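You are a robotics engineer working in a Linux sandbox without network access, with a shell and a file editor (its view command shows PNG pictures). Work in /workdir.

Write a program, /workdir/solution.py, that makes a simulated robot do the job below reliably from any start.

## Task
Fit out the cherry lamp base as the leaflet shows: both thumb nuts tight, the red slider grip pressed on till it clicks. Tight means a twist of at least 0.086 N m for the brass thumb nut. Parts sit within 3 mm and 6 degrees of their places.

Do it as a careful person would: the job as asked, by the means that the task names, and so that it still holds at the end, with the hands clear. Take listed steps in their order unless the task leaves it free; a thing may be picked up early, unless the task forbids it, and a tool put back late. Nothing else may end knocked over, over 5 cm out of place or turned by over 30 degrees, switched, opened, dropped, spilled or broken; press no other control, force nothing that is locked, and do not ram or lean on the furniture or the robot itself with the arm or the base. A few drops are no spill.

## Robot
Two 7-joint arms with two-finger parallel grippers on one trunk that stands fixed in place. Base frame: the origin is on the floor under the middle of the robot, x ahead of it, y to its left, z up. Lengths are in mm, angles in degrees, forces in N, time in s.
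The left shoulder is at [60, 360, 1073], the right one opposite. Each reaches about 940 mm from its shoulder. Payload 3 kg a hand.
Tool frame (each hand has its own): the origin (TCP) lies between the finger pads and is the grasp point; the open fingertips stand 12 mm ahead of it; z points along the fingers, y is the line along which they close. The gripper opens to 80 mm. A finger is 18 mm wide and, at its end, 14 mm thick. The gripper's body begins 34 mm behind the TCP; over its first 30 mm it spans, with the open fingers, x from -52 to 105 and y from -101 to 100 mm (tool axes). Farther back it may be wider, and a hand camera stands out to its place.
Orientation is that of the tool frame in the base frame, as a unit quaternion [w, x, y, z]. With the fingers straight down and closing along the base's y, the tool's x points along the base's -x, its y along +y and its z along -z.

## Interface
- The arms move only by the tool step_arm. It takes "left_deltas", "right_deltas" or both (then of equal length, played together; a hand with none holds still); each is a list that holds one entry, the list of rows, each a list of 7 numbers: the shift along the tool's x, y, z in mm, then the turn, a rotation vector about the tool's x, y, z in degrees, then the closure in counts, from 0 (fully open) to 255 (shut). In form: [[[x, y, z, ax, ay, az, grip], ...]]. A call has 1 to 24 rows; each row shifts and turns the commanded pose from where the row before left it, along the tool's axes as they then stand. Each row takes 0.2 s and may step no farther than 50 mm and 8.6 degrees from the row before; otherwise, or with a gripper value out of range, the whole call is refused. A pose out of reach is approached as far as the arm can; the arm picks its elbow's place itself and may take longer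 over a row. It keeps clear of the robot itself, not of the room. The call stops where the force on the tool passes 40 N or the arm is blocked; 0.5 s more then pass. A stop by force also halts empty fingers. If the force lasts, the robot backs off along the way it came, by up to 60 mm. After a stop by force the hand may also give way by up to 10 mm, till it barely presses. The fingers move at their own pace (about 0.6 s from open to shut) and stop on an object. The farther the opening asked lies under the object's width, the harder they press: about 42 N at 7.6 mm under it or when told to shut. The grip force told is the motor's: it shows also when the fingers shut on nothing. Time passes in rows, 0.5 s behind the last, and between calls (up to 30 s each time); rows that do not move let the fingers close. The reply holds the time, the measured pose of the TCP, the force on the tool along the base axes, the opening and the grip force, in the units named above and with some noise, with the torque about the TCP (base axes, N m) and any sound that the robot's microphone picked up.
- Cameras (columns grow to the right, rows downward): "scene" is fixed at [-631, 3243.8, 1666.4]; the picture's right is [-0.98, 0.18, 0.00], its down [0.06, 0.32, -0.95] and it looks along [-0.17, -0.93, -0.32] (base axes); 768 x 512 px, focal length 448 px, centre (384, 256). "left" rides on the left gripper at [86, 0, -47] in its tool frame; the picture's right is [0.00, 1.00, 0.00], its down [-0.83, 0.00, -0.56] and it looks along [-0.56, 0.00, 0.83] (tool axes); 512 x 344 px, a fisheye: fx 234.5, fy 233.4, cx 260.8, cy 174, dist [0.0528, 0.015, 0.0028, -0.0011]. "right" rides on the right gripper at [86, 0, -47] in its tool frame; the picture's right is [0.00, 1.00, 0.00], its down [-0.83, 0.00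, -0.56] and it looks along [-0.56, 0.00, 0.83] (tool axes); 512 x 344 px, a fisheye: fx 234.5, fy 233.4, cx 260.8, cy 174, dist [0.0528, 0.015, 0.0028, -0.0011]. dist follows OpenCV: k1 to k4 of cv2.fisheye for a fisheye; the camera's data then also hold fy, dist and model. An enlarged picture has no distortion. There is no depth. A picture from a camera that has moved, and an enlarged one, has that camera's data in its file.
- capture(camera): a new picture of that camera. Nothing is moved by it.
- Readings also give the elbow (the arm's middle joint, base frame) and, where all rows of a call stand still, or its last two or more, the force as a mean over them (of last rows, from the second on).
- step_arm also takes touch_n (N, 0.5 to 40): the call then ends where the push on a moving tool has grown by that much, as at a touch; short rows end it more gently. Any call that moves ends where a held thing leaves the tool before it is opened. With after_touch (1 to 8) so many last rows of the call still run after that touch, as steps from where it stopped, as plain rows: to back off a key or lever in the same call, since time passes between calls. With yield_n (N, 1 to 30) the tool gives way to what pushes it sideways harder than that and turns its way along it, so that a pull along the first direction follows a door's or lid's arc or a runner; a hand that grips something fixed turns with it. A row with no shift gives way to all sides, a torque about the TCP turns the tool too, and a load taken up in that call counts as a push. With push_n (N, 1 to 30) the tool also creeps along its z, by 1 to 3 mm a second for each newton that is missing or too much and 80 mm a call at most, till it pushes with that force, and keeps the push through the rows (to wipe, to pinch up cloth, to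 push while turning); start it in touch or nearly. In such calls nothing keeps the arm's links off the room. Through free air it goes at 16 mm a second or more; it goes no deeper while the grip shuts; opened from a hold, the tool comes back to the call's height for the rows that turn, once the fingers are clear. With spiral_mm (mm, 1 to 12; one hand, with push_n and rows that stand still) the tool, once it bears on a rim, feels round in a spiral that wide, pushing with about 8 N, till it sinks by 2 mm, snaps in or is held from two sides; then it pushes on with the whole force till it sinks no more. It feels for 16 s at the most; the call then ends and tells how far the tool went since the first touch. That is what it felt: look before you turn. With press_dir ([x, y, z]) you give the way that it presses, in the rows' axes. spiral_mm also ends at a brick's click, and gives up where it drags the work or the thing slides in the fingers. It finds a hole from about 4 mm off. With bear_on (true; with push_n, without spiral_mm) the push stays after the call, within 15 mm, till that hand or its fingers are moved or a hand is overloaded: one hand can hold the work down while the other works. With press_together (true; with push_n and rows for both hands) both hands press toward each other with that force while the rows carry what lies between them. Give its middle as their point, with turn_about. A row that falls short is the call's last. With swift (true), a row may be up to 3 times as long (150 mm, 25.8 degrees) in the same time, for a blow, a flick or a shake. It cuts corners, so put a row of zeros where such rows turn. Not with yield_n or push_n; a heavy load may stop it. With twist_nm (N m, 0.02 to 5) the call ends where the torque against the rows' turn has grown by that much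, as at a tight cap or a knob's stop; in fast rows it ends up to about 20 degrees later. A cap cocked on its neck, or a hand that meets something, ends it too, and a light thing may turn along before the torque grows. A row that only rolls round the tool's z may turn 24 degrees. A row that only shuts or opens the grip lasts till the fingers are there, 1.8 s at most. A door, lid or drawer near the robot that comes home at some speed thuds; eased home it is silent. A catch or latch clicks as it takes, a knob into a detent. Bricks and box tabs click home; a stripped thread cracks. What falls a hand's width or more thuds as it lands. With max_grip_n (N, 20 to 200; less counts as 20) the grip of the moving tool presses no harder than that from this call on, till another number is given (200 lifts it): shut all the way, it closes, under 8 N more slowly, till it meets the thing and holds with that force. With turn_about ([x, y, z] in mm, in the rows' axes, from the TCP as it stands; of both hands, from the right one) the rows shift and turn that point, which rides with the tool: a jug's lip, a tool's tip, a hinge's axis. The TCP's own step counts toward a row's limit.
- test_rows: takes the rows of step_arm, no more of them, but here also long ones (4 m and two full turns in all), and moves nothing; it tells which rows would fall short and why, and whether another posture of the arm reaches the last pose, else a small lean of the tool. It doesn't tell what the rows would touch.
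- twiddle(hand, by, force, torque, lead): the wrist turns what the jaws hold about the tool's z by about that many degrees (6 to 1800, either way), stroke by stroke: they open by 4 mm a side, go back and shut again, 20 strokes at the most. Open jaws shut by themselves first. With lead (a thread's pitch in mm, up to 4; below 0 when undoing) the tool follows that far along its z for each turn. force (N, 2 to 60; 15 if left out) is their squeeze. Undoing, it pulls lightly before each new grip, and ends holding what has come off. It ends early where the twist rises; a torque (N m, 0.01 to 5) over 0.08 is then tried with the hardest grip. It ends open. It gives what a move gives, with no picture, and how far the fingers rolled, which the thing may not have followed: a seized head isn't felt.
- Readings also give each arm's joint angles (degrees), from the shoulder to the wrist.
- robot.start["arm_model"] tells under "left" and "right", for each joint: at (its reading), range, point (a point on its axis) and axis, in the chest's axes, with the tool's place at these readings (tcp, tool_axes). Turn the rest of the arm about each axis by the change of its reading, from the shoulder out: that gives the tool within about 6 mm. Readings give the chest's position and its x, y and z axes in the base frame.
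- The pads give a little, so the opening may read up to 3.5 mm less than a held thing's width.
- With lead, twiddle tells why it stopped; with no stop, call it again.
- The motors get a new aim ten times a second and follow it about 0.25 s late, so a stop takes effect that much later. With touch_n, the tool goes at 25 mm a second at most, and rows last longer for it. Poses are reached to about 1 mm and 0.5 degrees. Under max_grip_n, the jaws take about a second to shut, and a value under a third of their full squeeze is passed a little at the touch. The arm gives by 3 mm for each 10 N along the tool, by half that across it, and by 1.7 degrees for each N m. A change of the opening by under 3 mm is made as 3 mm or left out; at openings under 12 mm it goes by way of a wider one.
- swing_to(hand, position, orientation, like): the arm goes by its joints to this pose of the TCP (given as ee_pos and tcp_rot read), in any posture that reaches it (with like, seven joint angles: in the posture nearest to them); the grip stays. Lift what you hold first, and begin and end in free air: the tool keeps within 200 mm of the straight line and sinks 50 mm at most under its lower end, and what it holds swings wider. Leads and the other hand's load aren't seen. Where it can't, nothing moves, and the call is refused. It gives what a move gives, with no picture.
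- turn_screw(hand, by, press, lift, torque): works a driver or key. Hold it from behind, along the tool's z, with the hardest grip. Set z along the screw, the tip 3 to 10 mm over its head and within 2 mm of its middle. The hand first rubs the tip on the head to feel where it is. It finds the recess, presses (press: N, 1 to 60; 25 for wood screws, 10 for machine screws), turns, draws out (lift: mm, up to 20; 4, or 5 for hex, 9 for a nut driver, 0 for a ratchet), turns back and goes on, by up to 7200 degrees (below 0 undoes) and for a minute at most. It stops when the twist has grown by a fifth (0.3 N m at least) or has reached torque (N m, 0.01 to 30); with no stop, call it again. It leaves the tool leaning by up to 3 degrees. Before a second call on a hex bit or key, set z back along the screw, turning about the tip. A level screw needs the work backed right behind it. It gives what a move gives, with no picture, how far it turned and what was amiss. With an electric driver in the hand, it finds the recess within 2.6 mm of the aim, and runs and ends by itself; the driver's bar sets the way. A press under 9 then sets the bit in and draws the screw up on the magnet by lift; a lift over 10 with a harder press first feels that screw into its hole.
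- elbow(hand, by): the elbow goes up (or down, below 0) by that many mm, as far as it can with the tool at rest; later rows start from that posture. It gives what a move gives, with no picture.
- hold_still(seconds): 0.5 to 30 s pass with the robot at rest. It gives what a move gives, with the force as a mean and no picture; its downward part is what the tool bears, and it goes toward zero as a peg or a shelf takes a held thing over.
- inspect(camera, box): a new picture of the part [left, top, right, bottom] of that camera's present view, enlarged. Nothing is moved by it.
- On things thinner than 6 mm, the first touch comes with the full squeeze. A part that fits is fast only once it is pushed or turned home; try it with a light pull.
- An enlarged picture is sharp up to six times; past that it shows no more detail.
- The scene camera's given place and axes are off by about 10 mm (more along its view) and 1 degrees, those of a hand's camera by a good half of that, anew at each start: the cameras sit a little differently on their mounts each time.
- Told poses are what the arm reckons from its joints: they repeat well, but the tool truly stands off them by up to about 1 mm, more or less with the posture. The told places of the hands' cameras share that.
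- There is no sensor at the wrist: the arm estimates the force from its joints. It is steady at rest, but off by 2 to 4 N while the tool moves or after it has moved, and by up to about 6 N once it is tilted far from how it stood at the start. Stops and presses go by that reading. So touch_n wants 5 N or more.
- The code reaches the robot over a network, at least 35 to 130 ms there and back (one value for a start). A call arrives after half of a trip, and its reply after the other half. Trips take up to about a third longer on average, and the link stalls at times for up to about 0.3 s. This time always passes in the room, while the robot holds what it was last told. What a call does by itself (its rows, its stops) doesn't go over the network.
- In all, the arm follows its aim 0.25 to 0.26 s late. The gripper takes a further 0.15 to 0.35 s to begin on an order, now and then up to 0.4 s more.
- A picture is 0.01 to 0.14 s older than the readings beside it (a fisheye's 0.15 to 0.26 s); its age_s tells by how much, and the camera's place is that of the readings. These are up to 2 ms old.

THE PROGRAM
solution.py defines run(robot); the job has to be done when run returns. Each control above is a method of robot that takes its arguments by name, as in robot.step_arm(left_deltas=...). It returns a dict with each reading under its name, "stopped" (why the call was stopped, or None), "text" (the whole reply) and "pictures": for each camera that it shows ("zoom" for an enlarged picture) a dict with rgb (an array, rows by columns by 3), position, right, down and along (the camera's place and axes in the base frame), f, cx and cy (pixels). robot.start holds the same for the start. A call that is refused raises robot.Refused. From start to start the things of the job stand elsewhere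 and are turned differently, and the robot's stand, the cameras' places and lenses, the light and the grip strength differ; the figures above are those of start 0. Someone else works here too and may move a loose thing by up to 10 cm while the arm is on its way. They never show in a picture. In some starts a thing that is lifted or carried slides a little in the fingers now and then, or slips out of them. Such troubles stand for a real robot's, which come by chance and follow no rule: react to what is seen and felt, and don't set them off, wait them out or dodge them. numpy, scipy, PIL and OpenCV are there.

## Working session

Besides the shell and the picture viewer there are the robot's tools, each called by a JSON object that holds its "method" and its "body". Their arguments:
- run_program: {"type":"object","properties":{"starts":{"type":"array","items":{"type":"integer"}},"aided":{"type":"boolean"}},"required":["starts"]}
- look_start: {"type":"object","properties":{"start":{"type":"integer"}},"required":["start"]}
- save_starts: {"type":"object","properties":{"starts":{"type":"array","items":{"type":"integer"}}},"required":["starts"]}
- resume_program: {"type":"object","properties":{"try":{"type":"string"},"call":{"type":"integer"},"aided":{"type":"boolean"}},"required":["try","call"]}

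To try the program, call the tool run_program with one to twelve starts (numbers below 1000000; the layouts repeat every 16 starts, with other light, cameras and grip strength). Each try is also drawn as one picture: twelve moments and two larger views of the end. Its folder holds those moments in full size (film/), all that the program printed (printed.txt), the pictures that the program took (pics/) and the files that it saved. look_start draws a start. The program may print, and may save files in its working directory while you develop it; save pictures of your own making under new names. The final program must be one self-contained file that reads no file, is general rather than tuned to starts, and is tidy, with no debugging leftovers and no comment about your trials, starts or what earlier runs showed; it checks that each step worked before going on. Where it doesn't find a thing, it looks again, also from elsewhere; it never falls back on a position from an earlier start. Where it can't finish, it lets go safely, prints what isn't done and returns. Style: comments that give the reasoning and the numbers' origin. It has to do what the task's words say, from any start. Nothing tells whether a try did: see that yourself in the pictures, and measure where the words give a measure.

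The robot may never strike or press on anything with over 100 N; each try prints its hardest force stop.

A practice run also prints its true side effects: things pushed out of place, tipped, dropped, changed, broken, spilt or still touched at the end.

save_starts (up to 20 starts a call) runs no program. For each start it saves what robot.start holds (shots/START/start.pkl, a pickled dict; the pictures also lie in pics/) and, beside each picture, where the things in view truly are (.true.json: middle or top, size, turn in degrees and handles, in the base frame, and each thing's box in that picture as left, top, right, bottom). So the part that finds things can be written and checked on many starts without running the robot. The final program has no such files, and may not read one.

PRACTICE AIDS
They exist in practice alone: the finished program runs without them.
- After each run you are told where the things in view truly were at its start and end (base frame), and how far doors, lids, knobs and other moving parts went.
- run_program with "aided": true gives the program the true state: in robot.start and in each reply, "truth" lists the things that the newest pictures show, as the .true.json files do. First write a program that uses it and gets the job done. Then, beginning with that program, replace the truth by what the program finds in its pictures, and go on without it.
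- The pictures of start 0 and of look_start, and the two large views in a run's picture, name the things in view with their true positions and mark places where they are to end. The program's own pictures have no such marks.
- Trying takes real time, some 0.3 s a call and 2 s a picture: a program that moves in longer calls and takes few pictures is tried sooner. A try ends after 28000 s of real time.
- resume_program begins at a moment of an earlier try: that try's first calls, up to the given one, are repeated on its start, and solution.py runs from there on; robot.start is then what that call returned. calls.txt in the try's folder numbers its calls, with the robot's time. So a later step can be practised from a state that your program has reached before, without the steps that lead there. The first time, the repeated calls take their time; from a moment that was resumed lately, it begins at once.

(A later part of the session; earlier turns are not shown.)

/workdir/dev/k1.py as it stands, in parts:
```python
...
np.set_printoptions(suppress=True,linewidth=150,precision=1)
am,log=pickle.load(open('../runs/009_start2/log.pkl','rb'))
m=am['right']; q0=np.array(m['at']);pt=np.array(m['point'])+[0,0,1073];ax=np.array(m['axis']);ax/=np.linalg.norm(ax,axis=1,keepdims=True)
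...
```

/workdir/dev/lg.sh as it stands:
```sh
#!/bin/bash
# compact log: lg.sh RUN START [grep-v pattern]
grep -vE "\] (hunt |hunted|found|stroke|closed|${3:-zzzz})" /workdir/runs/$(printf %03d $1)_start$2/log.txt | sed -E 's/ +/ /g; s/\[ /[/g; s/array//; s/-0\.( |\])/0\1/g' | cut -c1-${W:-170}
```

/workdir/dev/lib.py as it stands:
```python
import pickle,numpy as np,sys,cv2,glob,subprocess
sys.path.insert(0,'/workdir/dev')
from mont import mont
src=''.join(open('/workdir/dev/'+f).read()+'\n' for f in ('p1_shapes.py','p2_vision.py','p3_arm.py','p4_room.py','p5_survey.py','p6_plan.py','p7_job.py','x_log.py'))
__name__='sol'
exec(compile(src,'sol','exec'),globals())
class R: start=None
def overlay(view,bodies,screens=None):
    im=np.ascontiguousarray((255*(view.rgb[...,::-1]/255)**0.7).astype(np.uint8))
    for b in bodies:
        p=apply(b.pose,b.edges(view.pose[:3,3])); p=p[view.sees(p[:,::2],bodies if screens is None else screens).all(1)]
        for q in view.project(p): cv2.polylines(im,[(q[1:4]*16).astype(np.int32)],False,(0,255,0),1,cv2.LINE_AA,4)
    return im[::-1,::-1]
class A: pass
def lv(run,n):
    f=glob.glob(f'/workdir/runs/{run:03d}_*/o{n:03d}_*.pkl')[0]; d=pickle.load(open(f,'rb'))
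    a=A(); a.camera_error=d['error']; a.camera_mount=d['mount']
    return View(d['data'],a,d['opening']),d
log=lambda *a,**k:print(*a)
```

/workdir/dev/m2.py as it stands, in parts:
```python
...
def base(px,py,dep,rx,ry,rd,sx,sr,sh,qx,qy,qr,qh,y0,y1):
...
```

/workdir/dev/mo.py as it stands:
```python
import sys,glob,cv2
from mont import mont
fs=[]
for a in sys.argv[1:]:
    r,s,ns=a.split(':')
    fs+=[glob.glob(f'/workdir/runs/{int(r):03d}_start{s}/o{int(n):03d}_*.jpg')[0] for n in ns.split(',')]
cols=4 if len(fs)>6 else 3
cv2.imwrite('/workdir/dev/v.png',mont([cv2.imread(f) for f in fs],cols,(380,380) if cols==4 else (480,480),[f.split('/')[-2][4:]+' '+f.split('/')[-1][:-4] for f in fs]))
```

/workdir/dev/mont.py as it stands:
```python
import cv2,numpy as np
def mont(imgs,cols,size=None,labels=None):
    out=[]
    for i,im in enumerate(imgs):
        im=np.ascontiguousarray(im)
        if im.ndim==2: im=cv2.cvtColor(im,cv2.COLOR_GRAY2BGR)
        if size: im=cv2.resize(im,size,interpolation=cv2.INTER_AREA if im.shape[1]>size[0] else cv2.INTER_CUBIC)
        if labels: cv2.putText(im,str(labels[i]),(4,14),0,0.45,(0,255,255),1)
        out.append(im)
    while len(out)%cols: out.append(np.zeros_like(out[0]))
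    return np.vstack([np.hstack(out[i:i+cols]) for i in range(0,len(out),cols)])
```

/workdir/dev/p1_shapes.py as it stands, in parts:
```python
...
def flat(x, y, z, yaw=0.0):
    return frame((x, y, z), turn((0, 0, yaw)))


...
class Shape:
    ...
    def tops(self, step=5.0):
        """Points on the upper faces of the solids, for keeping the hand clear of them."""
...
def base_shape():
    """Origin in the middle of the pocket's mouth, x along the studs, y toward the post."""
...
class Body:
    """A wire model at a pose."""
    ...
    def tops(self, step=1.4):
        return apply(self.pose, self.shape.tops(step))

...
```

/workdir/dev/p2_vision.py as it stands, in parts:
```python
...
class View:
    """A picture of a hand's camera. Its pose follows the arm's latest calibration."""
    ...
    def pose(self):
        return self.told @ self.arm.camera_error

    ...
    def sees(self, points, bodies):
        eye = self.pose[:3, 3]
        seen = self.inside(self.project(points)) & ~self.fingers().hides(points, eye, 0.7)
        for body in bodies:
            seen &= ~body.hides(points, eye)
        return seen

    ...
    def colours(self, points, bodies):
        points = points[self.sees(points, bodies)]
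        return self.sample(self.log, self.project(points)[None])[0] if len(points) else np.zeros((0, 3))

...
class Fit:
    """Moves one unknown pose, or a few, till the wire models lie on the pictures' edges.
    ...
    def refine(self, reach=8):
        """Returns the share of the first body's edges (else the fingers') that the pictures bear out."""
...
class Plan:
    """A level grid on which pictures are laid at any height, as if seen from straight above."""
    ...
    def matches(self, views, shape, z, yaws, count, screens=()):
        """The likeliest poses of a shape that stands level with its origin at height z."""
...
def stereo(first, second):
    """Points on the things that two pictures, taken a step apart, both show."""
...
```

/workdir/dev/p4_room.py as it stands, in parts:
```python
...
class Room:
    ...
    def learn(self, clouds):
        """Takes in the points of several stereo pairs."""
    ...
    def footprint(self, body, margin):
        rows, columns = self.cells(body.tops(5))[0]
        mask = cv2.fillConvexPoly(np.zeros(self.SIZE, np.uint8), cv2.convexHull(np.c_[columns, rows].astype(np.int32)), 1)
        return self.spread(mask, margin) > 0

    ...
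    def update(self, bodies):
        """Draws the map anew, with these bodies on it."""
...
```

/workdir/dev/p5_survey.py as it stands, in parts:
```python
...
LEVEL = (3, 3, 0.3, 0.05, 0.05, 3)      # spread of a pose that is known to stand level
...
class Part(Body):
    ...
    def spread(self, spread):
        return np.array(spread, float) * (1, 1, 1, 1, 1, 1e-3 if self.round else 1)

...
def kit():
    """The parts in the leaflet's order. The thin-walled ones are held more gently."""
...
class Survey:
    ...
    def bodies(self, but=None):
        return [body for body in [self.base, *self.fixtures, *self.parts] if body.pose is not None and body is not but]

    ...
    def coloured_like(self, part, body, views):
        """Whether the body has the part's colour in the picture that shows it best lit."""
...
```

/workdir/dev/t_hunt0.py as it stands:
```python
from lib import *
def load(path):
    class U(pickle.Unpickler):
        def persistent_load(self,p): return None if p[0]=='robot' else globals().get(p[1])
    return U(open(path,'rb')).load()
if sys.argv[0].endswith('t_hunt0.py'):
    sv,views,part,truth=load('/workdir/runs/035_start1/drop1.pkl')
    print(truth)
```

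```bash
cd /workdir/dev; W=190 ./lg.sh 39 34 | sed -n '/slipped out/,$p' | grep -vE "twiddle" | cut -c1-175 | head -120
```

```text
[336 c293] checkpoint TROUBLE the switch plate has slipped out of the fingers
[356 c309] result switch plate 346 0.56 [784.57 -231.84 799.21 0. 0. 96.54] 0
[356 c309] plan switch plate right merit 10.7 w 61.5 cost 0.0 at [0. 0. 15.] leans 0 0 yaws 97 97 clear [12. 3.] elbow [0. 0.] to seat
[392 c313] sight switch plate 0.64 [0.13 -0.06 -0.24 -0.01 0 -0.07] #36
[398 c318] down [-0.3 0.4 -0.6] [-1.5, -0.8, -0.9] 0.4 -0.3 0.3
[400 c321] load switch plate 0.57 [0.36 -0.25 0.39 0 -0.14 -0.1 ] 61.7 w -0.0 [1.04 0.16] #37
[405 c326] load switch plate 0.59 [-0.07 0.06 0.03 -0.05 -0.07 0.06] 61.7 w 0.01 [0.59 -0.14] #38
[405 c327] base 0.61 [0.38 -0.43 0 0 0 0.04] #39
[415 c336] down [0.8 0. 9.4] [1.4, 0.3, 1.8] 0.6 -0.2 -0.2 0.1 -0.1 0.2 0.8 1.9
[417 c339] load switch plate 0.57 [-0.01 0.03 0.01 0.01 0.08 -0.02] 61.7 w 0.0 [-0.01 0.01] #40
[424 c347] down [0.5 -0.3 9.6] [-1.7, -0.5, 3.0] 0.4 0.4 0.3 0.2 -0.1 -0.0 1.2 2.1
[426 c350] load switch plate 0.54 [0. 0.03 0.07 -0.01 0.68 0.03] 61.7 w 0.03 [0.81 -0.22] #41
[433 c358] down [0.5 0.2 9.5] [1.8, 1.5, 2.6] 0.1 0.2 0.5 0.7 0.6 0.5 1.1 2.0
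[435 c361] load switch plate 0.56 [0.02 0 0.02 0. -0.17 0.01] 61.7 w 0.0 [0.03 0.02] #42
[442 c369] down [0.9 -0.1 9.2] [1.1, -0.2, 1.7] 0.8 0.1 0.5 -0.0 0.4 1.4 0.8 1.7
[444 c372] load switch plate 0.57 [0.03 -0.04 -0.02 0.02 -0.18 -0.05] 61.7 w 0.0 [0.04 -0.03] #43
[455 c385] down [0.2 0.1 0.2] [0.6, -0.1, -1.3] 0.4 0.4 0.3 0.2 0.3 -0.1 0.1 -0.0 0.2 0.1 -0.1 -0.0
[460 c390] base 0.59 [0.36 0.21 0 0 0 0.04] #44
[460 c391] check switch plate 0.69 [-0.19 0.8 -0.31 -0.3 -0.15 0.1 ] True #45
[460 c391] checkpoint switch plate
[460 c391] plan thumb nut right merit 14.4 w 15.8 cost 0.0 at [0. 0. 13.] leans 0 0 yaws 0 67 clear [12. 12.] elbow [0. 0.] to seat
[467 c395] sight thumb nut 0.65 [0.33 0.33 0.01 0. 0. 0 ] #46
[474 c400] down [-0.5 -0.2 0.4] [-0.1, -1.0, -0.5] 0.4 0.2 -0.2
[476 c403] load thumb nut 0.88 [0.18 -0.15 0.22 0.01 -0.01 0 ] 15.0 w 0.0 [0.48 0.02] #47
[482 c408] load thumb nut 0.84 [0.01 -0.01 -2.17 0. -0.6 0 ] 14.6 w 0.02 [0.39 -2.46] #48
[482 c409] base 0.61 [0.07 -0.44 0 0 0. -0.16] #49
[489 c415] down [-0.2 -0.4 2. ] [-2.4, -0.4, 4.6] 0.6 0.4 0.1 0.5
[495 c417] pull 0.0 [2.3, 2.6, -4.5]
[528 c423] down [-0.2 0.2 0.1] [0.1, -0.4, -1.1] -0.8 -0.0 0.3
[700 c435] base 0.6 [4.63 7.3 0. 0. 0 -0.3 ] #50
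[700 c436] check thumb nut 0.66 [0.22 0.1 0.5 -0.11 0.17 0 ] True #51
[700 c436] checkpoint thumb nut
[700 c436] plan thumb nut right merit 14.4 w 15.8 cost 0.0 at [0. 0. 13.] leans 0 0 yaws 0 66 clear [12. 12.] elbow [0. 0.] to seat
[705 c440] sight thumb nut 0.73 [-0.05 0.1 0.03 0. 0 0. ] #52
[712 c445] down [0 -0.1 0.7] [-0.9, 0.3, -0.9] 0.5 -0.6 0.2
[714 c448] load thumb nut 0.85 [0.28 -0.14 0.31 0. 0.02 0 ] 15.0 w 0.02 [0.73 0. ] #53
[720 c453] load thumb nut 0.83 [0.03 -0.02 -0.06 0. -0.3 0 ] 15.0 w 0.03 [0.72 -0.58] #54
[720 c454] base 0.6 [0.26 0.11 -0.01 0 0. 0 ] #55
[728 c460] down [-0.4 -0.2 1.6] [-6.7, -1.0, 1.0] 0.6 0.7 -1.4 0.1
[734 c462] pull 0.0 [1.4, 0.5, -7.1]
[751 c468] down [0.4 -0.3 0.1] [0.0, -0.2, 0.3] 0.0 -0.1 0.1
[921 c480] base 0.52 [-0.2 -0.19 0. 0 0 -0.27] #56
[921 c481] check thumb nut 0.71 [0.03 -0.26 0.3 -0.19 -0.17 0 ] True #57
[921 c481] checkpoint thumb nut
[921 c481] plan slider grip right merit 13.6 w 26.7 cost 0.0 at [0. 0. 14.] leans 0 0 yaws -84 -84 clear [12. 8.] elbow [0. 0.] to seat
[927 c485] sight slider grip 0.62 [-0.12 0.37 0 0 0. 2.15] #58
[933 c490] down [-0.7 0 -0.4] [-0.6, 0.2, -1.3] 0.4 0.2 0.4
[935 c493] load slider grip 0.46 [0 0 0.01 -0.01 0 0.02] 26.4 w -0.0 [-0.01 0.01] #59
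[942 c498] load slider grip 0.69 [1.9 0. -2.55 -0.01 2.08 0.02] 26.4 WIDE 0.12 [1.9 -2.55] #60
[942 c499] base 0.64 [0.08 -0.2 0 0 0 0.01] #61
[942 c500] stem 0.65 [-0.04 -0.19 0. 0. 0 0 ] #62
[949 c507] down [0.2 0. 3.5] [-1.1, -1.1, 2.8] 0.0 0.7 -0.2 0.2 0.5 2.0
[952 c510] load slider grip 0.73 [1.58 0. -0.98 -0.01 1.62 0.02] 26.4 WIDE 0.18 [1.58 -0.98] #63
[957 c517] down [-0.3 0.8 2.3] [-0.9, -0.9, 3.7] 0.3 0.0 0.3 -0.1 -0.3 0.8
[960 c520] load slider grip 0.83 [0.01 0 -0.01 -0.01 -0.18 0.01] 26.4 w 0.0 [0.14 -0.1 ] #64
[965 c527] down [0.3 -0.1 2.2] [-1.8, -0.3, 2.7] 0.4 -0.7 -0.1 0.5 0.6 0.7
[968 c530] load slider grip 0.81 [0.01 0 0.02 -0.01 0.08 0.01] 26.4 w 0.0 [0.18 -0.11] #65
[973 c537] down [-0.4 0.1 2.4] [-1.7, -0.6, 2.4] -0.3 0.1 0.2 0.3 0.3 0.9
[976 c540] load slider grip 0.83 [0.01 0 -0.04 -0.01 -0.37 0.01] 26.4 w 0.0 [0.2 -0.17] #66
[981 c547] down [0 0.2 2.4] [-1.5, -1.6, 2.5] 0.1 -0.0 0.2 -0.1 0.4 0.9
[984 c550] load slider grip 0.81 [0.01 0 0.04 -0.01 0.23 0.01] 26.4 w 0.0 [0.25 -0.13] #67
[989 c557] down [0 0.1 2.3] [-1.1, 0.0, 3.0] -0.1 -0.2 0.5 -0.6 -0.1 0.8
[992 c560] load slider grip 0.81 [0.01 0 0.02 -0.01 0.04 0.01] 26.4 w 0.0 [0.29 -0.17] #68
[997 c567] down [0.2 0 2.3] [-2.5, 0.2, 2.8] -0.7 -0.3 0.4 0.5 -0.1 0.8
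[1000 c570] load slider grip 0.83 [0.01 0 -0.02 -0.01 -0.26 0.01] 26.4 w 0.0 [0.22 -0.17] #69
[1005 c577] down [0 0.1 2.3] [-1.1, -0.5, 3.2] 0.0 0.0 -1.1 0.0 0.3 0.8
[1008 c580] load slider grip 0.81 [0. 0 0.04 -0.01 0.18 0.02] 26.4 w 0.0 [0.07 -0.01] #70
[1014 c587] down [0.1 -0.3 2.1] [-0.8, -0.2, 3.8] 0.1 -0.6 0.3 0.1 -0.6 0.6
[1016 c590] load slider grip 0.8 [0.01 0 0.02 -0.01 -0.03 0.02] 26.4 w 0.0 [0.26 -0.15] #71
[1022 c597] down [0.5 0.2 2.3] [-1.8, 0.8, 3.5] -0.8 -0.2 0.3 -0.4 0.1 0.8
[1024 c600] load slider grip 0.82 [0.01 0. -0.01 -0.01 -0.21 0.02] 26.4 w 0.0 [0.27 -0.2 ] #72
[1030 c607] down [0.4 0.5 2.2] [-1.5, 1.2, 3.2] -0.6 -0.1 -0.2 0.4 -0.0 0.7
[1032 c610] load slider grip 0.82 [0.01 0. 0.02 -0.01 -0.03 0.01] 26.4 w 0.01 [0.27 -0.17] #73
[1032 c610] checkpoint TROUBLE the slider grip does not go into its place
[1045 c620] down [-0.1 0.3 0.4] [-0.4, -0.1, -0.3] 0.3 0.2 -0.1 0.3 0.3
[1049 c623] plan slider grip right merit 13.6 w 26.7 cost 0.0 at [0. 0. 14.] leans 0 0 yaws 0 96 clear [12. 8.] elbow [0. 0.] to seat
[1053 c627] sight slider grip 0.62 [-3.37 -0.59 -0.04 0 0. 1.54] #74
[1053 c627] plan slider grip right merit 13.6 w 26.7 cost 0.0 at [0. 0. 14.] leans 0 0 yaws 2 96 clear [12. 8.] elbow [0. 0.] to seat
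[1056 c631] sight slider grip 0.62 [0.05 -0.06 -0.02 0 0. 0.3 ] #75
[1062 c636] down [0.3 0.1 0.2] [-0.3, 0.5, 0.4] 0.6 -0.2 0.2
[1065 c639] load slider grip 0.47 [-0.01 0. -0.04 0.02 0.09 -0.07] 26.4 w -0.0 [-0.03 -0.03] #76
[1072 c644] load slider grip 0.76 [3.11 0 -1.94 0.01 -0.38 -0.02] 26.4 WIDE 0.33 [3.11 -1.94] #77
[1072 c645] base 0.64 [0.01 -0.29 0 0 0 0.12] #78
[1072 c646] stem 0.73 [0.67 0.85 -0.02 0 0. 0 ] #79
[1081 c654] down [0.2 0.2 2.7] [-2.9, -0.6, 5.3] -0.3 0.5 0.3 0.1 -0.1 1.2
[1083 c657] load slider grip 0.77 [0.04 0 0.02 0.01 0.66 -0.02] 26.4 w 0.07 [0.9 -0.69] #80
[1089 c664] down [0.2 -0.7 2.7] [-2.8, -0.4, 3.7] -0.0 0.5 0.5 0.3 -0.2 1.2
[1092 c667] load slider grip 0.75 [0.03 0 0.05 0.01 0.94 -0.01] 26.4 w 0.06 [0.83 -0.59] #81
[1097 c674] down [0.1 -0.1 2.6] [-2.1, -0.5, 4.0] 0.8 0.0 0.0 0.3 0.6 1.1
[1100 c677] load slider grip 0.8 [0.03 0 -0.05 0.02 -0.3 -0.03] 26.4 w 0.04 [0.71 -0.57] #82
[1106 c684] down [0.4 0.6 2.6] [-3.1, -1.2, 6.8] 0.8 0.4 0.5 0.1 0.3 1.1
[1108 c687] load slider grip 0.83 [0.02 0 -0.01 0.02 -0.17 -0.02] 26.4 w 0.03 [0.64 -0.49] #83
[1114 c694] down [0.5 0.1 2.3] [-2.0, -0.7, 3.6] 0.8 0.2 0.4 -0.2 0.4 0.8
[1116 c697] load slider grip 0.79 [0.02 0 0.04 0. 0.34 0 ] 26.4 w 0.02 [0.64 -0.43] #84
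[1122 c704] down [-0.3 0.2 2.3] [-1.7, 0.2, 3.5] 0.8 0.4 0.5 -0.0 0.2 0.8
[1124 c707] load slider grip 0.81 [0.02 0 -0.02 0.02 -0.39 -0.03] 26.4 w 0.02 [0.43 -0.33] #85
[1130 c714] down [0. 0.2 2.5] [-1.6, -0.2, 2.6] 0.7 -0.0 0.6 1.0 -0.0 1.0
[1133 c717] load slider grip 0.79 [0.03 0 -0.02 0.01 0.35 -0.01] 26.4 w 0.05 [0.8 -0.62] #86
[1138 c724] down [0.2 -0.1 2.4] [-1.8, -0.6, 2.5] 1.2 0.4 -0.3 0.5 0.2 0.9
[1141 c727] load slider grip 0.8 [0.03 0 -0.04 0.02 -0.37 -0.02] 26.4 w 0.03 [0.64 -0.51] #87
[1147 c734] down [0.4 0.1 2.4] [-1.1, -0.9, 1.9] 0.4 0.9 0.5 0.8 0.2 0.9
[1149 c737] load slider grip 0.8 [0.03 0 -0.04 0 -0.38 0. ] 26.4 w 0.03 [0.61 -0.5 ] #88
[1155 c744] down [-0.1 0. 2.4] [-2.5, -0.8, 3.3] 0.9 0.3 1.2 0.3 0.4 0.9
[1157 c747] load slider grip 0.82 [0.02 0 0.02 -0.01 0.09 0.01] 26.4 w 0.02 [0.45 -0.32] #89
[1163 c754] down [-0.6 0. 2.4] [-0.8, -1.2, 3.7] 1.7 0.3 0.5 0.7 0.3 0.9
[1166 c757] load slider grip 0.77 [0.03 0 -0.01 0.01 0.19 -0.01] 26.4 w 0.04 [0.53 -0.4 ] #90
[1166 c757] checkpoint TROUBLE the slider grip does not go into its place
[1180 c767] down [0.1 0.4 0.2] [-1.6, -0.7, -0.8] 0.8 0.0 0.3 -0.3 -0.1
[1185 c770] plan slider grip right merit 13.0 w 11.9 cost 0.0 at [0. 0. 14.] leans 0 0 yaws 90 6 clear [12. 5.] elbow [0. 0.] to seat
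[1190 c774] sight slider grip 0.67 [-0.78 -0.17 0 0. 0 0.47] #91
[1197 c779] down [-0.4 0.2 0.2] [0.6, -0.5, -0.8] 0.4 0.5 0.1
[1199 c782] load slider grip 0.56 [1.93 -0.15 0.03 -0.01 0.08 0.12] 11.6 WIDE 0.09 [1.93 0.03] #92
[1206 c787] load slider grip 0.68 [0.01 -0.01 -0.31 0 -1.07 0.01] 11.6 w 0.06 [0.75 -0.86] #93
[1206 c788] base 0.73 [-0.37 -0.1 0. 0 0 -0.18] #94
[1206 c789] stem 0.55 [0.71 0.02 0. 0 0. -0.01] #95
[1214 c796] down [0.2 0.1 3.9] [-1.9, -1.1, 4.7] 0.6 0.2 0.1 -0.4 0.9 2.4
[1216 c799] load slider grip 0.73 [-0.01 0.03 0.03 -0.01 0.48 -0.02] 11.6 w 0.0 [-0.24 0.22] #96
[1222 c806] down [0.2 0.3 -0.7] [1.5, -0.3, -0.3] 1.0 -0.1 0.1 -0.4 0.4 1.0
[1231 c813] HEARD: snap
[1231 c813] press 16 True [-8.4, -2.6, 21.7] [0.4 0.1 -1.5]
```

```bash
cd /workdir/dev; grep twiddle ../runs/039_start34/log.txt | cut -c1-120; python mo.py 39:34:58,59,60,76,77,92; grep -h "load" ../runs/039_start*/log.txt | awk '{print $4,$5}' >/dev/null; grep -H WIDE ../runs/039_start*/log.txt | sed -E 's/ +/ /g; s/..\/runs\///' | cut -c1-170
```

```text
[579 c424] twiddle 720.0 None [ 9.3 -4.  19.4] 1260
[628 c425] twiddle 720.0 None [ 8.8 -3.7 18.4] 540
[656 c426] twiddle 420.0 None [ 8.3 -3.2 17.6] 120
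[680 c427] twiddle 87.0 the twist at the wrist rose to the torque asked for [ 8.2 -3.7 17.2] 33
[692 c428] twiddle 2.0 the twist at the wrist rose to the torque asked for [ 8.3 -3.5 17.1] 31
[800 c469] twiddle 720.0 None [-0.3  0.6 19.1] 1260
[849 c470] twiddle 720.0 None [-0.3  0.2 18.1] 540
[886 c471] twiddle 420.0 None [-0.5  0.7 16.9] 120
[901 c472] twiddle 82.0 the twist at the wrist rose to the torque asked for [-0.7  0.4 16.7] 38
[913 c473] twiddle 2.0 the twist at the wrist rose to the torque asked for [-1.   0.8 16.7] 36
039_start34/log.txt:[942 c498] load slider grip 0.69 [ 1.9 0. -2.55 -0.01 2.08 0.02] 26.4 WIDE 0.12 [ 1.9 -2.55] #60
039_start34/log.txt:[952 c510] load slider grip 0.73 [ 1.58 0. -0.98 -0.01 1.62 0.02] 26.4 WIDE 0.18 [ 1.58 -0.98] #63
039_start34/log.txt:[1072 c644] load slider grip 0.76 [ 3.11 -0. -1.94 0.01 -0.38 -0.02] 26.4 WIDE 0.33 [ 3.11 -1.94] #77
039_start34/log.txt:[1199 c782] load slider grip 0.56 [ 1.93 -0.15 0.03 -0.01 0.08 0.12] 11.6 WIDE 0.09 [1.93 0.03] #92
039_start44/log.txt:[353 c258] load dimmer insert 0.7 [-0.76 0.07 0.95 -0.02 -0.39 0.19] 33.8 WIDE 0.09 [-0.76 0.95] #22
039_start44/log.txt:[395 c294] load switch plate 0.45 [ 5.86 0.03 0.86 0.17 0.83 -0.35] 61.8 WIDE 0.13 [5.86 0.86] #28
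039_start44/log.txt:[961 c475] load slider grip 0.64 [ 2.17 0. 0. 0.04 0.04 -0.17] 26.4 WIDE 0.5 [2.17 0. ] #51
039_start44/log.txt:[996 c511] load slider grip 0.72 [-1.01 -0. 0.54 0.01 0.34 -0.01] 26.4 WIDE 0.08 [-1.01 0.54] #57
039_start48/log.txt:[1088 c621] load slider grip 0.54 [ 1. -0. -0.09 -0. -0.12 0.02] 26.2 WIDE 0.16 [ 1. -0.09] #51
039_start48/log.txt:[1095 c626] load slider grip 0.79 [ 1.98 -0. -1.59 0. 0.08 -0. ] 26.2 WIDE 0.28 [ 1.98 -1.59] #52
039_start49/log.txt:[805 c411] load slider grip 0.49 [ 1.08 -0. -0.13 -0. 0.04 -0. ] 26.2 WIDE 0.08 [ 1.08 -0.13] #49
039_start49/log.txt:[812 c416] load slider grip 0.79 [ 1.61 -0. -1.26 0. -0.13 -0. ] 26.2 WIDE 0.22 [ 1.61 -1.26] #50
039_start51/log.txt:[991 c439] load slider grip 0.34 [-1.08 0. 0.03 0.02 -0.15 -0.08] 26.1 WIDE 0.13 [-1.08 0.03] #55
039_start51/log.txt:[997 c444] load slider grip 0.74 [ 4.72 -0. -2.6 0.01 -0.48 -0.02] 26.1 WIDE 0.29 [ 4.72 -2.6 ] #56
039_start52/log.txt:[806 c374] load slider grip 0.75 [ 2.97 0.01 -1.52 0. -0.68 0. ] 26.2 WIDE 0.28 [ 2.97 -1.52] #45
```

View /workdir/dev/v.png

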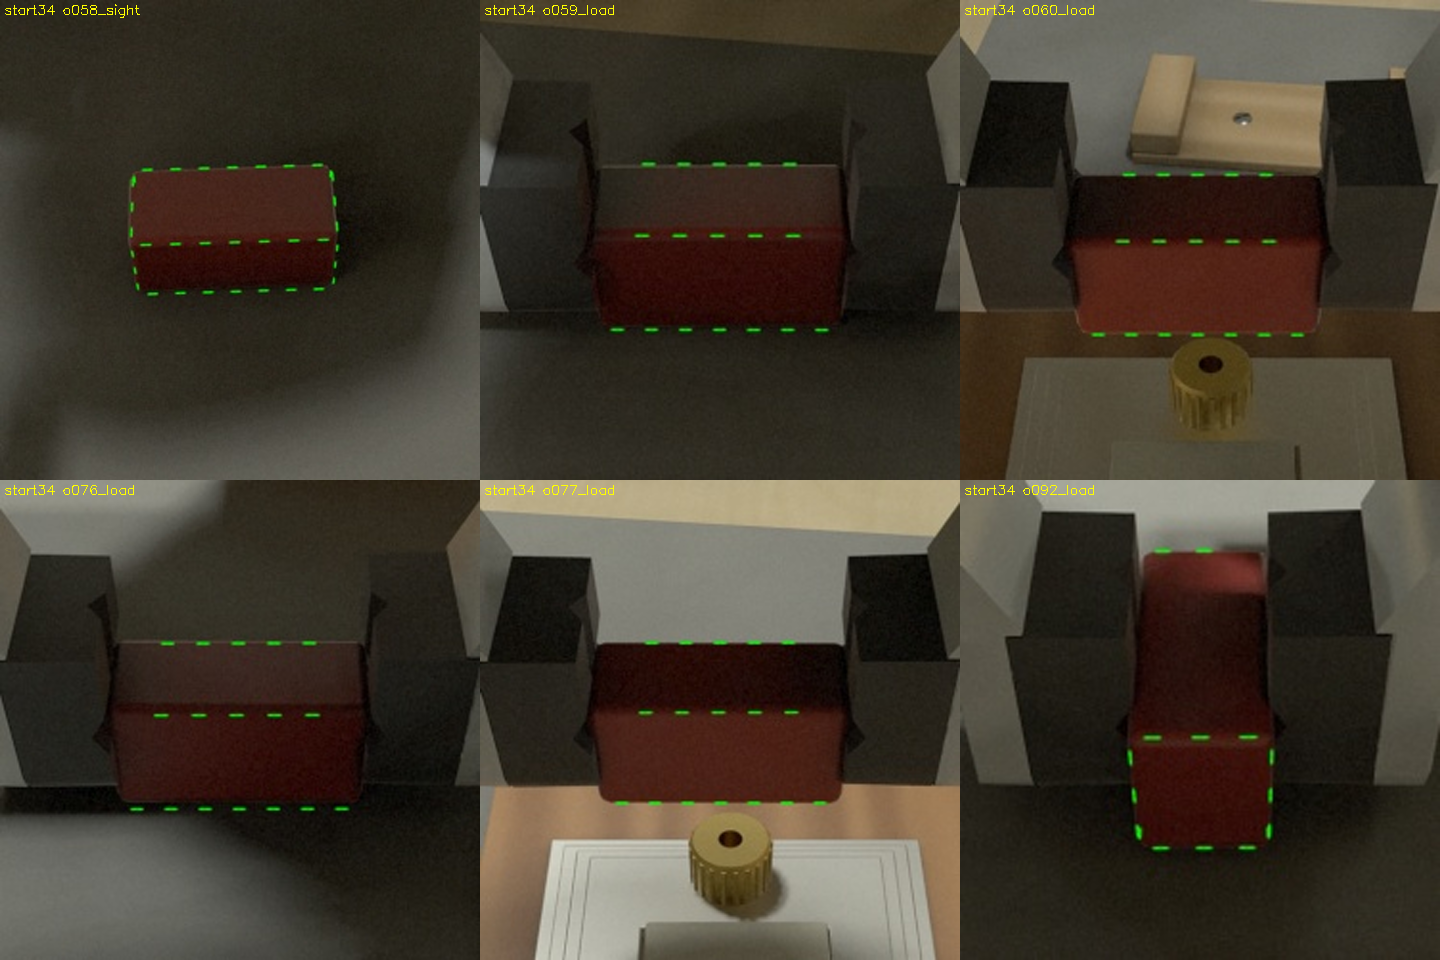

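```bash
cd /workdir/dev; W=190 ./lg.sh 39 48 twiddle | grep -B8 -A6 "no hand has" | cut -c1-190; grep found ../runs/039_start48/log.txt | grep nut | cut -c1-150; echo; W=190 ./lg.sh 39 49 twiddle | grep -B6 -A22 "does not sit" | cut -c1-170; echo; W=190 ./lg.sh 39 51 twiddle | grep -B5 -A6 "way up" | cut -c1-170;
```

```text
[433 c356] base 0.62 [0.34 -0.32 0. 0. 0. -0.09] #36
[440 c362] down [-0.1 0.1 1.9] [0.3, 0.1, 0.3] 0.4 0.4 -1.1 0.4
[446 c364] pull 0.0 [2.4, 0.5, -8.0]
[463 c370] down [0. 0.4 0.4] [0.4, 1.0, -0.7] -0.1 0.1 0.1
[632 c382] base 0.61 [-0.51 -1.35 0 0 0 0.64] #37
[632 c383] check thumb nut 0.7 [0.31 -0.12 0.91 0.04 0.11 0 ] True #38
[632 c383] checkpoint thumb nut
[736 c479] result thumb nut 31 0.57 [544.57 -491.24 747.59 -0.46 -73.53 -0.62] 74
[736 c479] checkpoint TROUBLE no hand has the room and the reach to take the thumb nut
[800 c519] plan thumb nut right merit 14.4 w 15.8 cost 0.0 at [0. 0. 13.] leans 0 0 yaws 0 56 clear [12. 12.] elbow [0. 0.] to seat
[814 c524] sight thumb nut 0.13 [-0.42 -0.15 0. 0 0. 0 ] #43
[846 c563] plan thumb nut right merit 14.4 w 15.8 cost 0.0 at [0. 0. 13.] leans 0 0 yaws 0 56 clear [12. 12.] elbow [0. 0.] to seat
[859 c568] sight thumb nut 0.7 [0.51 0.33 0.02 0. 0 0. ] #44
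[865 c573] down [0.2 0.4 0.2] [-0.7, -1.2, -0.5] 0.1 0.1 0.0
[867 c576] load thumb nut 0.83 [0.03 0.08 0.01 0 -0.04 0 ] 15.0 w 0.0 [0.08 -0.02] #45
[57 c53] found thumb nut 0.93@[695.7  15.8 740.5]
[57 c53] found thumb nut
[106 c94] found thumb nut
[665 c422] found thumb nut
[712 c465] found thumb nut
[800 c519] found thumb nut 1.04@[ 543.2 -109.8  740.5]
[846 c563] found thumb nut 1.10@[ 559.4 -174.5  740.5]

[523 c321] load thumb nut 0.9 [-0.01 -0.09 -0.02 0.01 -0.03 0. ] 14.8 w -0.0 [-0.04 0 ] #37
[528 c326] load thumb nut 0.84 [0.01 0.01 -0.02 0. 0.23 0. ] 14.8 w 0.0 [0.27 -0.18] #38
[528 c327] base 0.66 [0.45 0.31 0. 0. 0 0.06] #39
[535 c332] down [0.1 0. 3.8] [0.2, 0.2, 5.1] -0.5 0.0 0.8 2.3
[541 c334] pull 2.7 [0.1, 0.1, -0.1]
[543 c337] load thumb nut 0.31 [0 0.04 0.21 -0.01 0.5 0 ] 14.8 w -0.01 [-0.57 0.55] #40
[543 c337] checkpoint TROUBLE the thumb nut does not sit in the fingers as it should
[555 c347] down [0.2 0.1 1. ] [-0.6, -1.0, 3.0] -0.1 0.1 -0.3 0.0 0.3
[559 c350] plan thumb nut right merit 14.3 w 15.8 cost 0.0 at [0. 0. 13.] leans 0 0 yaws 0 37 clear [12. 12.] elbow [0. 0.] to seat
[562 c354] sight thumb nut 0.75 [-5.69 0.68 0 0. 0 0 ] #41
[562 c354] plan thumb nut right merit 14.3 w 15.8 cost 0.0 at [0. 0. 13.] leans 0 0 yaws 0 37 clear [12. 12.] elbow [0. 0.] to seat
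[565 c358] sight thumb nut 0.73 [0 0.18 0.02 0. 0 0 ] #42
[571 c363] down [-0.7 -0.1 0.1] [-0.3, -0.7, -0.1] 0.2 -0.6 -0.1
[573 c366] load thumb nut 0.88 [0.26 -0.05 0.38 0 -0.01 0. ] 14.8 w 0.0 [0.78 0.06] #43
[579 c371] load thumb nut 0.9 [0.01 0. 0.01 0 0. 0. ] 14.8 w 0.01 [0.28 -0.16] #44
[579 c372] base 0.56 [0.17 -0.08 0. 0 0 0.03] #45
[586 c378] down [-0.5 0.4 1.8] [-0.9, 1.6, 5.4] -0.9 -0.7 0.1 0.3
[592 c380] pull 0.0 [-0.1, -2.3, -4.9]
[616 c386] down [0 -0.4 -0.4] [-0.7, 0.6, 1.2] -0.0 0.2 0.7
[791 c398] base 0.61 [0.03 -1.14 0. 0 0 -0.49] #46
[791 c399] check thumb nut 0.74 [0.02 0.02 -0.01 -0.2 -0.24 0. ] True #47
[791 c399] checkpoint thumb nut
[791 c399] plan slider grip right merit 13.9 w 26.7 cost 0.0 at [0. 0. 14.] leans 0 0 yaws 42 81 clear [8. 12.] elbow [0. 0.] to seat
[797 c403] sight slider grip 0.73 [-0.09 -0.26 -0.08 0. 0 0.65] #48
[803 c408] down [0.2 0.2 0 ] [-0.8, -0.1, 0.5] -0.3 -0.0 0.4
[805 c411] load slider grip 0.49 [1.08 0 -0.13 0 0.04 0 ] 26.2 WIDE 0.08 [1.08 -0.13] #49
[812 c416] load slider grip 0.79 [1.61 0 -1.26 0. -0.13 0 ] 26.2 WIDE 0.22 [1.61 -1.26] #50
[812 c417] base 0.64 [0.28 -0.15 0. 0 0. -0.03] #51
[812 c418] stem 0.76 [0.22 0.06 -0.01 0. 0. -0.01] #52

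[115 c94] plan dimmer module right merit 10.9 w 24.1 cost 0.0 at [0. 0. 36.] leans 0 0 yaws -5 85 clear [12. 3.] elbow [0. 0.] to seat
[121 c98] sight dimmer module 0.7 [0.46 -0.77 -0.08 0. 0 0.02] #7
[128 c103] down [-0.5 0.4 -0.5] [0.3, 0.7, 0.9] 0.2 0.7 0.2
[130 c106] load dimmer module 0.61 [0.06 0 0.3 -0.02 0.16 0. ] 24.4 w -0.0 [0.1 0.27] #8
[132 c107] STOP: step_arm stopped in row 3 (right hand): the held thing left the tool; the commanded pose is now the
[134 c108] checkpoint TROUBLE the right hand was stopped on its way up: stopped in row 3 (right hand): the held thing left the tool; the commanded pose is now the measure
[166 c127] result dimmer module 182 0.57 [596.69 9.35 740.3 0. 0. 174.2 ] 0
[166 c127] plan dimmer module right merit 10.8 w 24.1 cost 0.0 at [0. 0. 36.] leans 0 0 yaws 174 85 clear [12. 3.] elbow [0. 0.] to seat
[209 c134] sight dimmer module 0.63 [0.41 -1.15 -0.03 0. 0 -0.09] #13
[216 c139] down [-0.9 -0.5 0.3] [-0.8, -0.6, -0.7] 0.6 -0.4 0.4
[219 c142] load dimmer module 0.58 [0.16 0.07 0.16 0.09 0.1 0.01] 24.1 w 0.01 [0.87 -0.33] #14
[227 c147] load dimmer module 0.62 [0.3 -0.06 0. 0.03 0.23 -0.01] 24.1 w 0.05 [0.81 -0.64] #15
```

View /workdir/runs/039_start49/film.png

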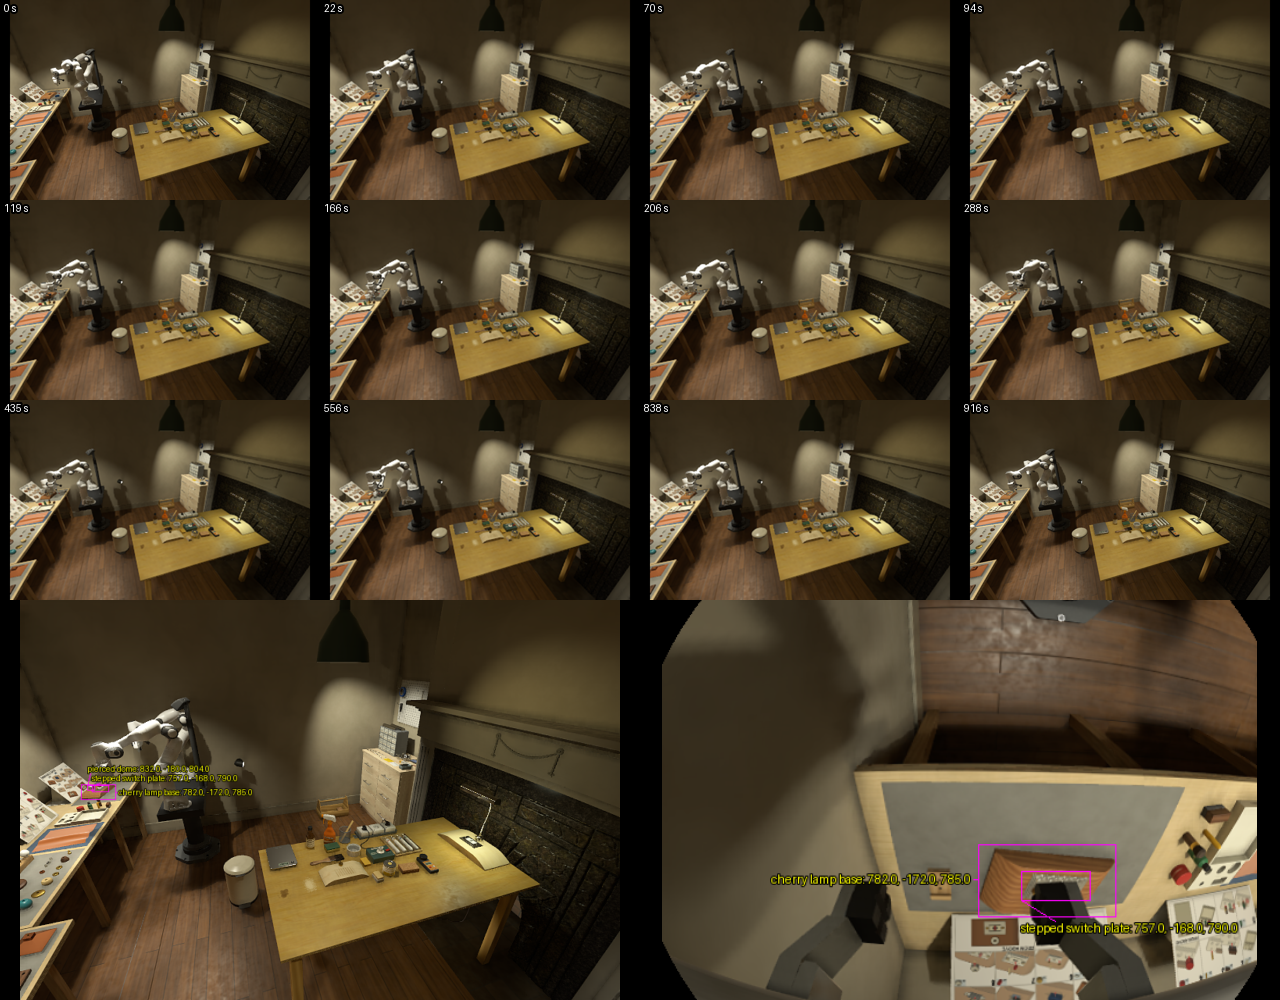

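```bash
cd /workdir/dev; ls ../runs/039_start48/pics | head -30 | tr '\n' ' '; cat ../runs/039_start48/pics/$(ls ../runs/039_start48/pics | grep json | sed -n 5p); python mo.py 39:49:38,40,47 39:48:39,40,43
```

```text
000_left.json 000_left.png 000_right.json 000_right.png 000_scene.json 000_scene.png 001_zoom.json 001_zoom.png 002_zoom.json 002_zoom.png 008_right.json 008_right.png 009_zoom.json 009_zoom.png 013_right.json 013_right.png 014_zoom.json 014_zoom.png 017_right.json 017_right.png 018_zoom.json 018_zoom.png 022_right.json 022_right.png 023_zoom.json 023_zoom.png 026_right.json 026_right.png 027_zoom.json 027_zoom.png {"position": [358.2, -365.1, 1089.0], "right": [-0.0002, 1.0, 0.0001], "down": [0.826, 0.0002, 0.5636], "along": [0.5636, 0.0002, -0.826], "f": 272.5, "cx": 257.6, "cy": 153.0, "age_s": 0.212}
```

View /workdir/dev/v.png

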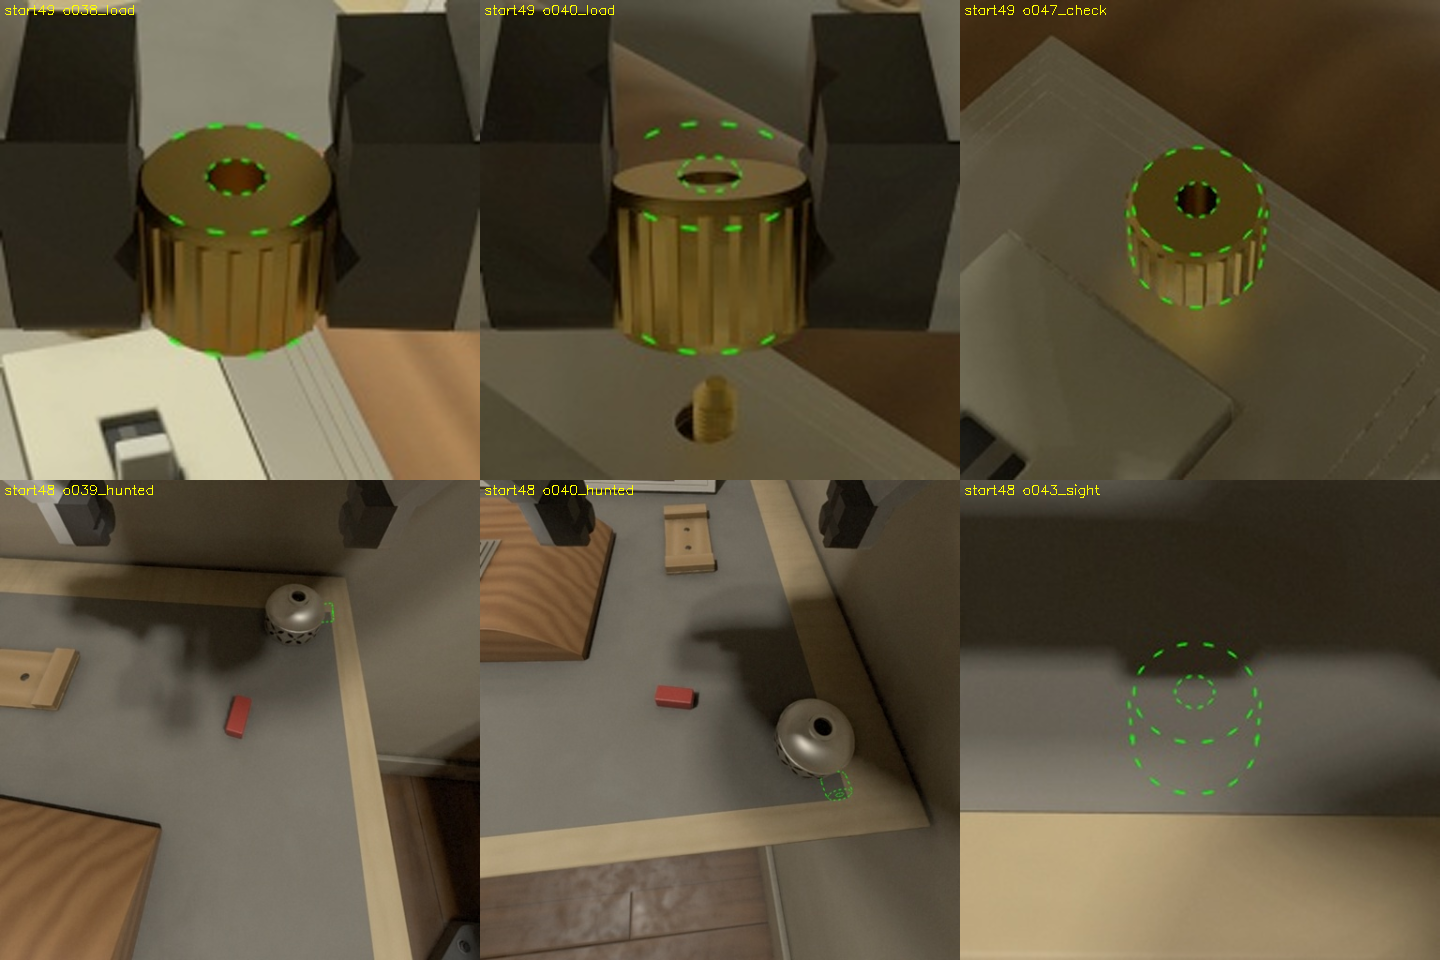

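```bash
cd /workdir/dev; cat > t_scan.py <<'E'
from t_hunt0 import *
import json,os
def scanviews(sv,d,lo,hi):
    wide,close=[],[]
    for f in sorted(glob.glob(d+'/pics/*.json'),key=lambda f:int(os.path.basename(f).split('_')[0])):
        n,cam=os.path.basename(f)[:-5].split('_'); n=int(n)
        if not lo<=n<=hi or cam=='scene': continue
        p=json.load(open(f)); p['rgb']=cv2.imread(f[:-4]+'png')[...,::-1].copy()
        if cam!='zoom': arm=sv.arms[cam=='right']; wide.append(View(p,arm,80)); last=n
        elif wide and n==last+1: close.append(View(p,arm,80))
    return wide,close
def refresh(sv):
    for old,new in zip(sv.parts,kit()):
        keep={k:getattr(old,k) for k in ('pose','done','misses','left_at')}; old.__dict__.update(new.__dict__); old.__dict__.update(keep)
    sv.base.shape=base_shape()
if sys.argv[0].endswith('t_scan.py'):
    d='/workdir/runs/039_start48'; job=load(d+'/state_c383.pkl'); sv=job.survey; refresh(sv)
    part=sv.parts[5]
    for lo,hi in ((0,53),(383,422),(480,519)):
        wide,close=scanviews(sv,d,lo,hi)
        sv.room.learn([stereo(a,b) for a,b in zip(wide,wide[1:]) if a.arm is b.arm])
        plan=Plan(sv.room.bench.pose,(-230,260),(-340,480),1.5)
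        ms=plan.matches(close,part.shape,0,[0],10,[sv.base])
        print(len(close),[(round(s,2),p[:2,3].round().tolist()) for s,p in ms])
        body=Body(part.shape,flat(543.2,-109.8,740.4)); under=sv.room.footprint(body,0)
        print('clutter',np.percentile(sv.room.clutter[under],80),'fit',Fit(close,[(body,part.spread(LEVEL))],sv.bodies()).refine(4),sv.coloured_like(part,body,close),[int(v.sees(body.pose[None,:3,3],[])[0]) for v in close])
        pts=body.tops(3); print([ (np.median(c,axis=0)-sv.white[v.arm]).round(2) for v in close for c in [v.colours(pts,[sv.base])] if len(c)>len(pts)/3])
E
python t_scan.py
```

```text
10 [(0.38, [543.0, -110.0]), (0.35, [696.0, 15.0]), (0.33, [569.0, -493.0]), (0.25, [651.0, 221.0]), (0.23, [611.0, -385.0]), (0.22, [608.0, -402.0]), (0.18, [657.0, 159.0]), (0.17, [566.0, -480.0]), (0.16, [624.0, 44.0]), (0.16, [640.0, 47.0])]
clutter 0.0 fit 0.4852419744815687 False [1, 0, 0, 1, 1, 1, 1, 0, 0, 0]
[array([-0.85, -0.98, -1.25], dtype=float32), array([0.45, 0.44, 0.34], dtype=float32), array([0.39, 0.36, 0.29], dtype=float32), array([ 0.1 , -0.03, -0.34], dtype=float32), array([ 0.09,  0.01, -0.44], dtype=float32)]Traceback (most recent call last):
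  File "/workdir/dev/t_scan.py", line 21, in <module>
    sv.room.learn([stereo(a,b) for a,b in zip(wide,wide[1:]) if a.arm is b.arm])
    ~~~~~~~~~~~~~^^^^^^^^^^^^^^^^^^^^^^^^^^^^^^^^^^^^^^^^^^^^^^^^^^^^^^^^^^^^^^^
  File "sol", line 1095, in learn
ValueError: need at least one array to concatenate
```

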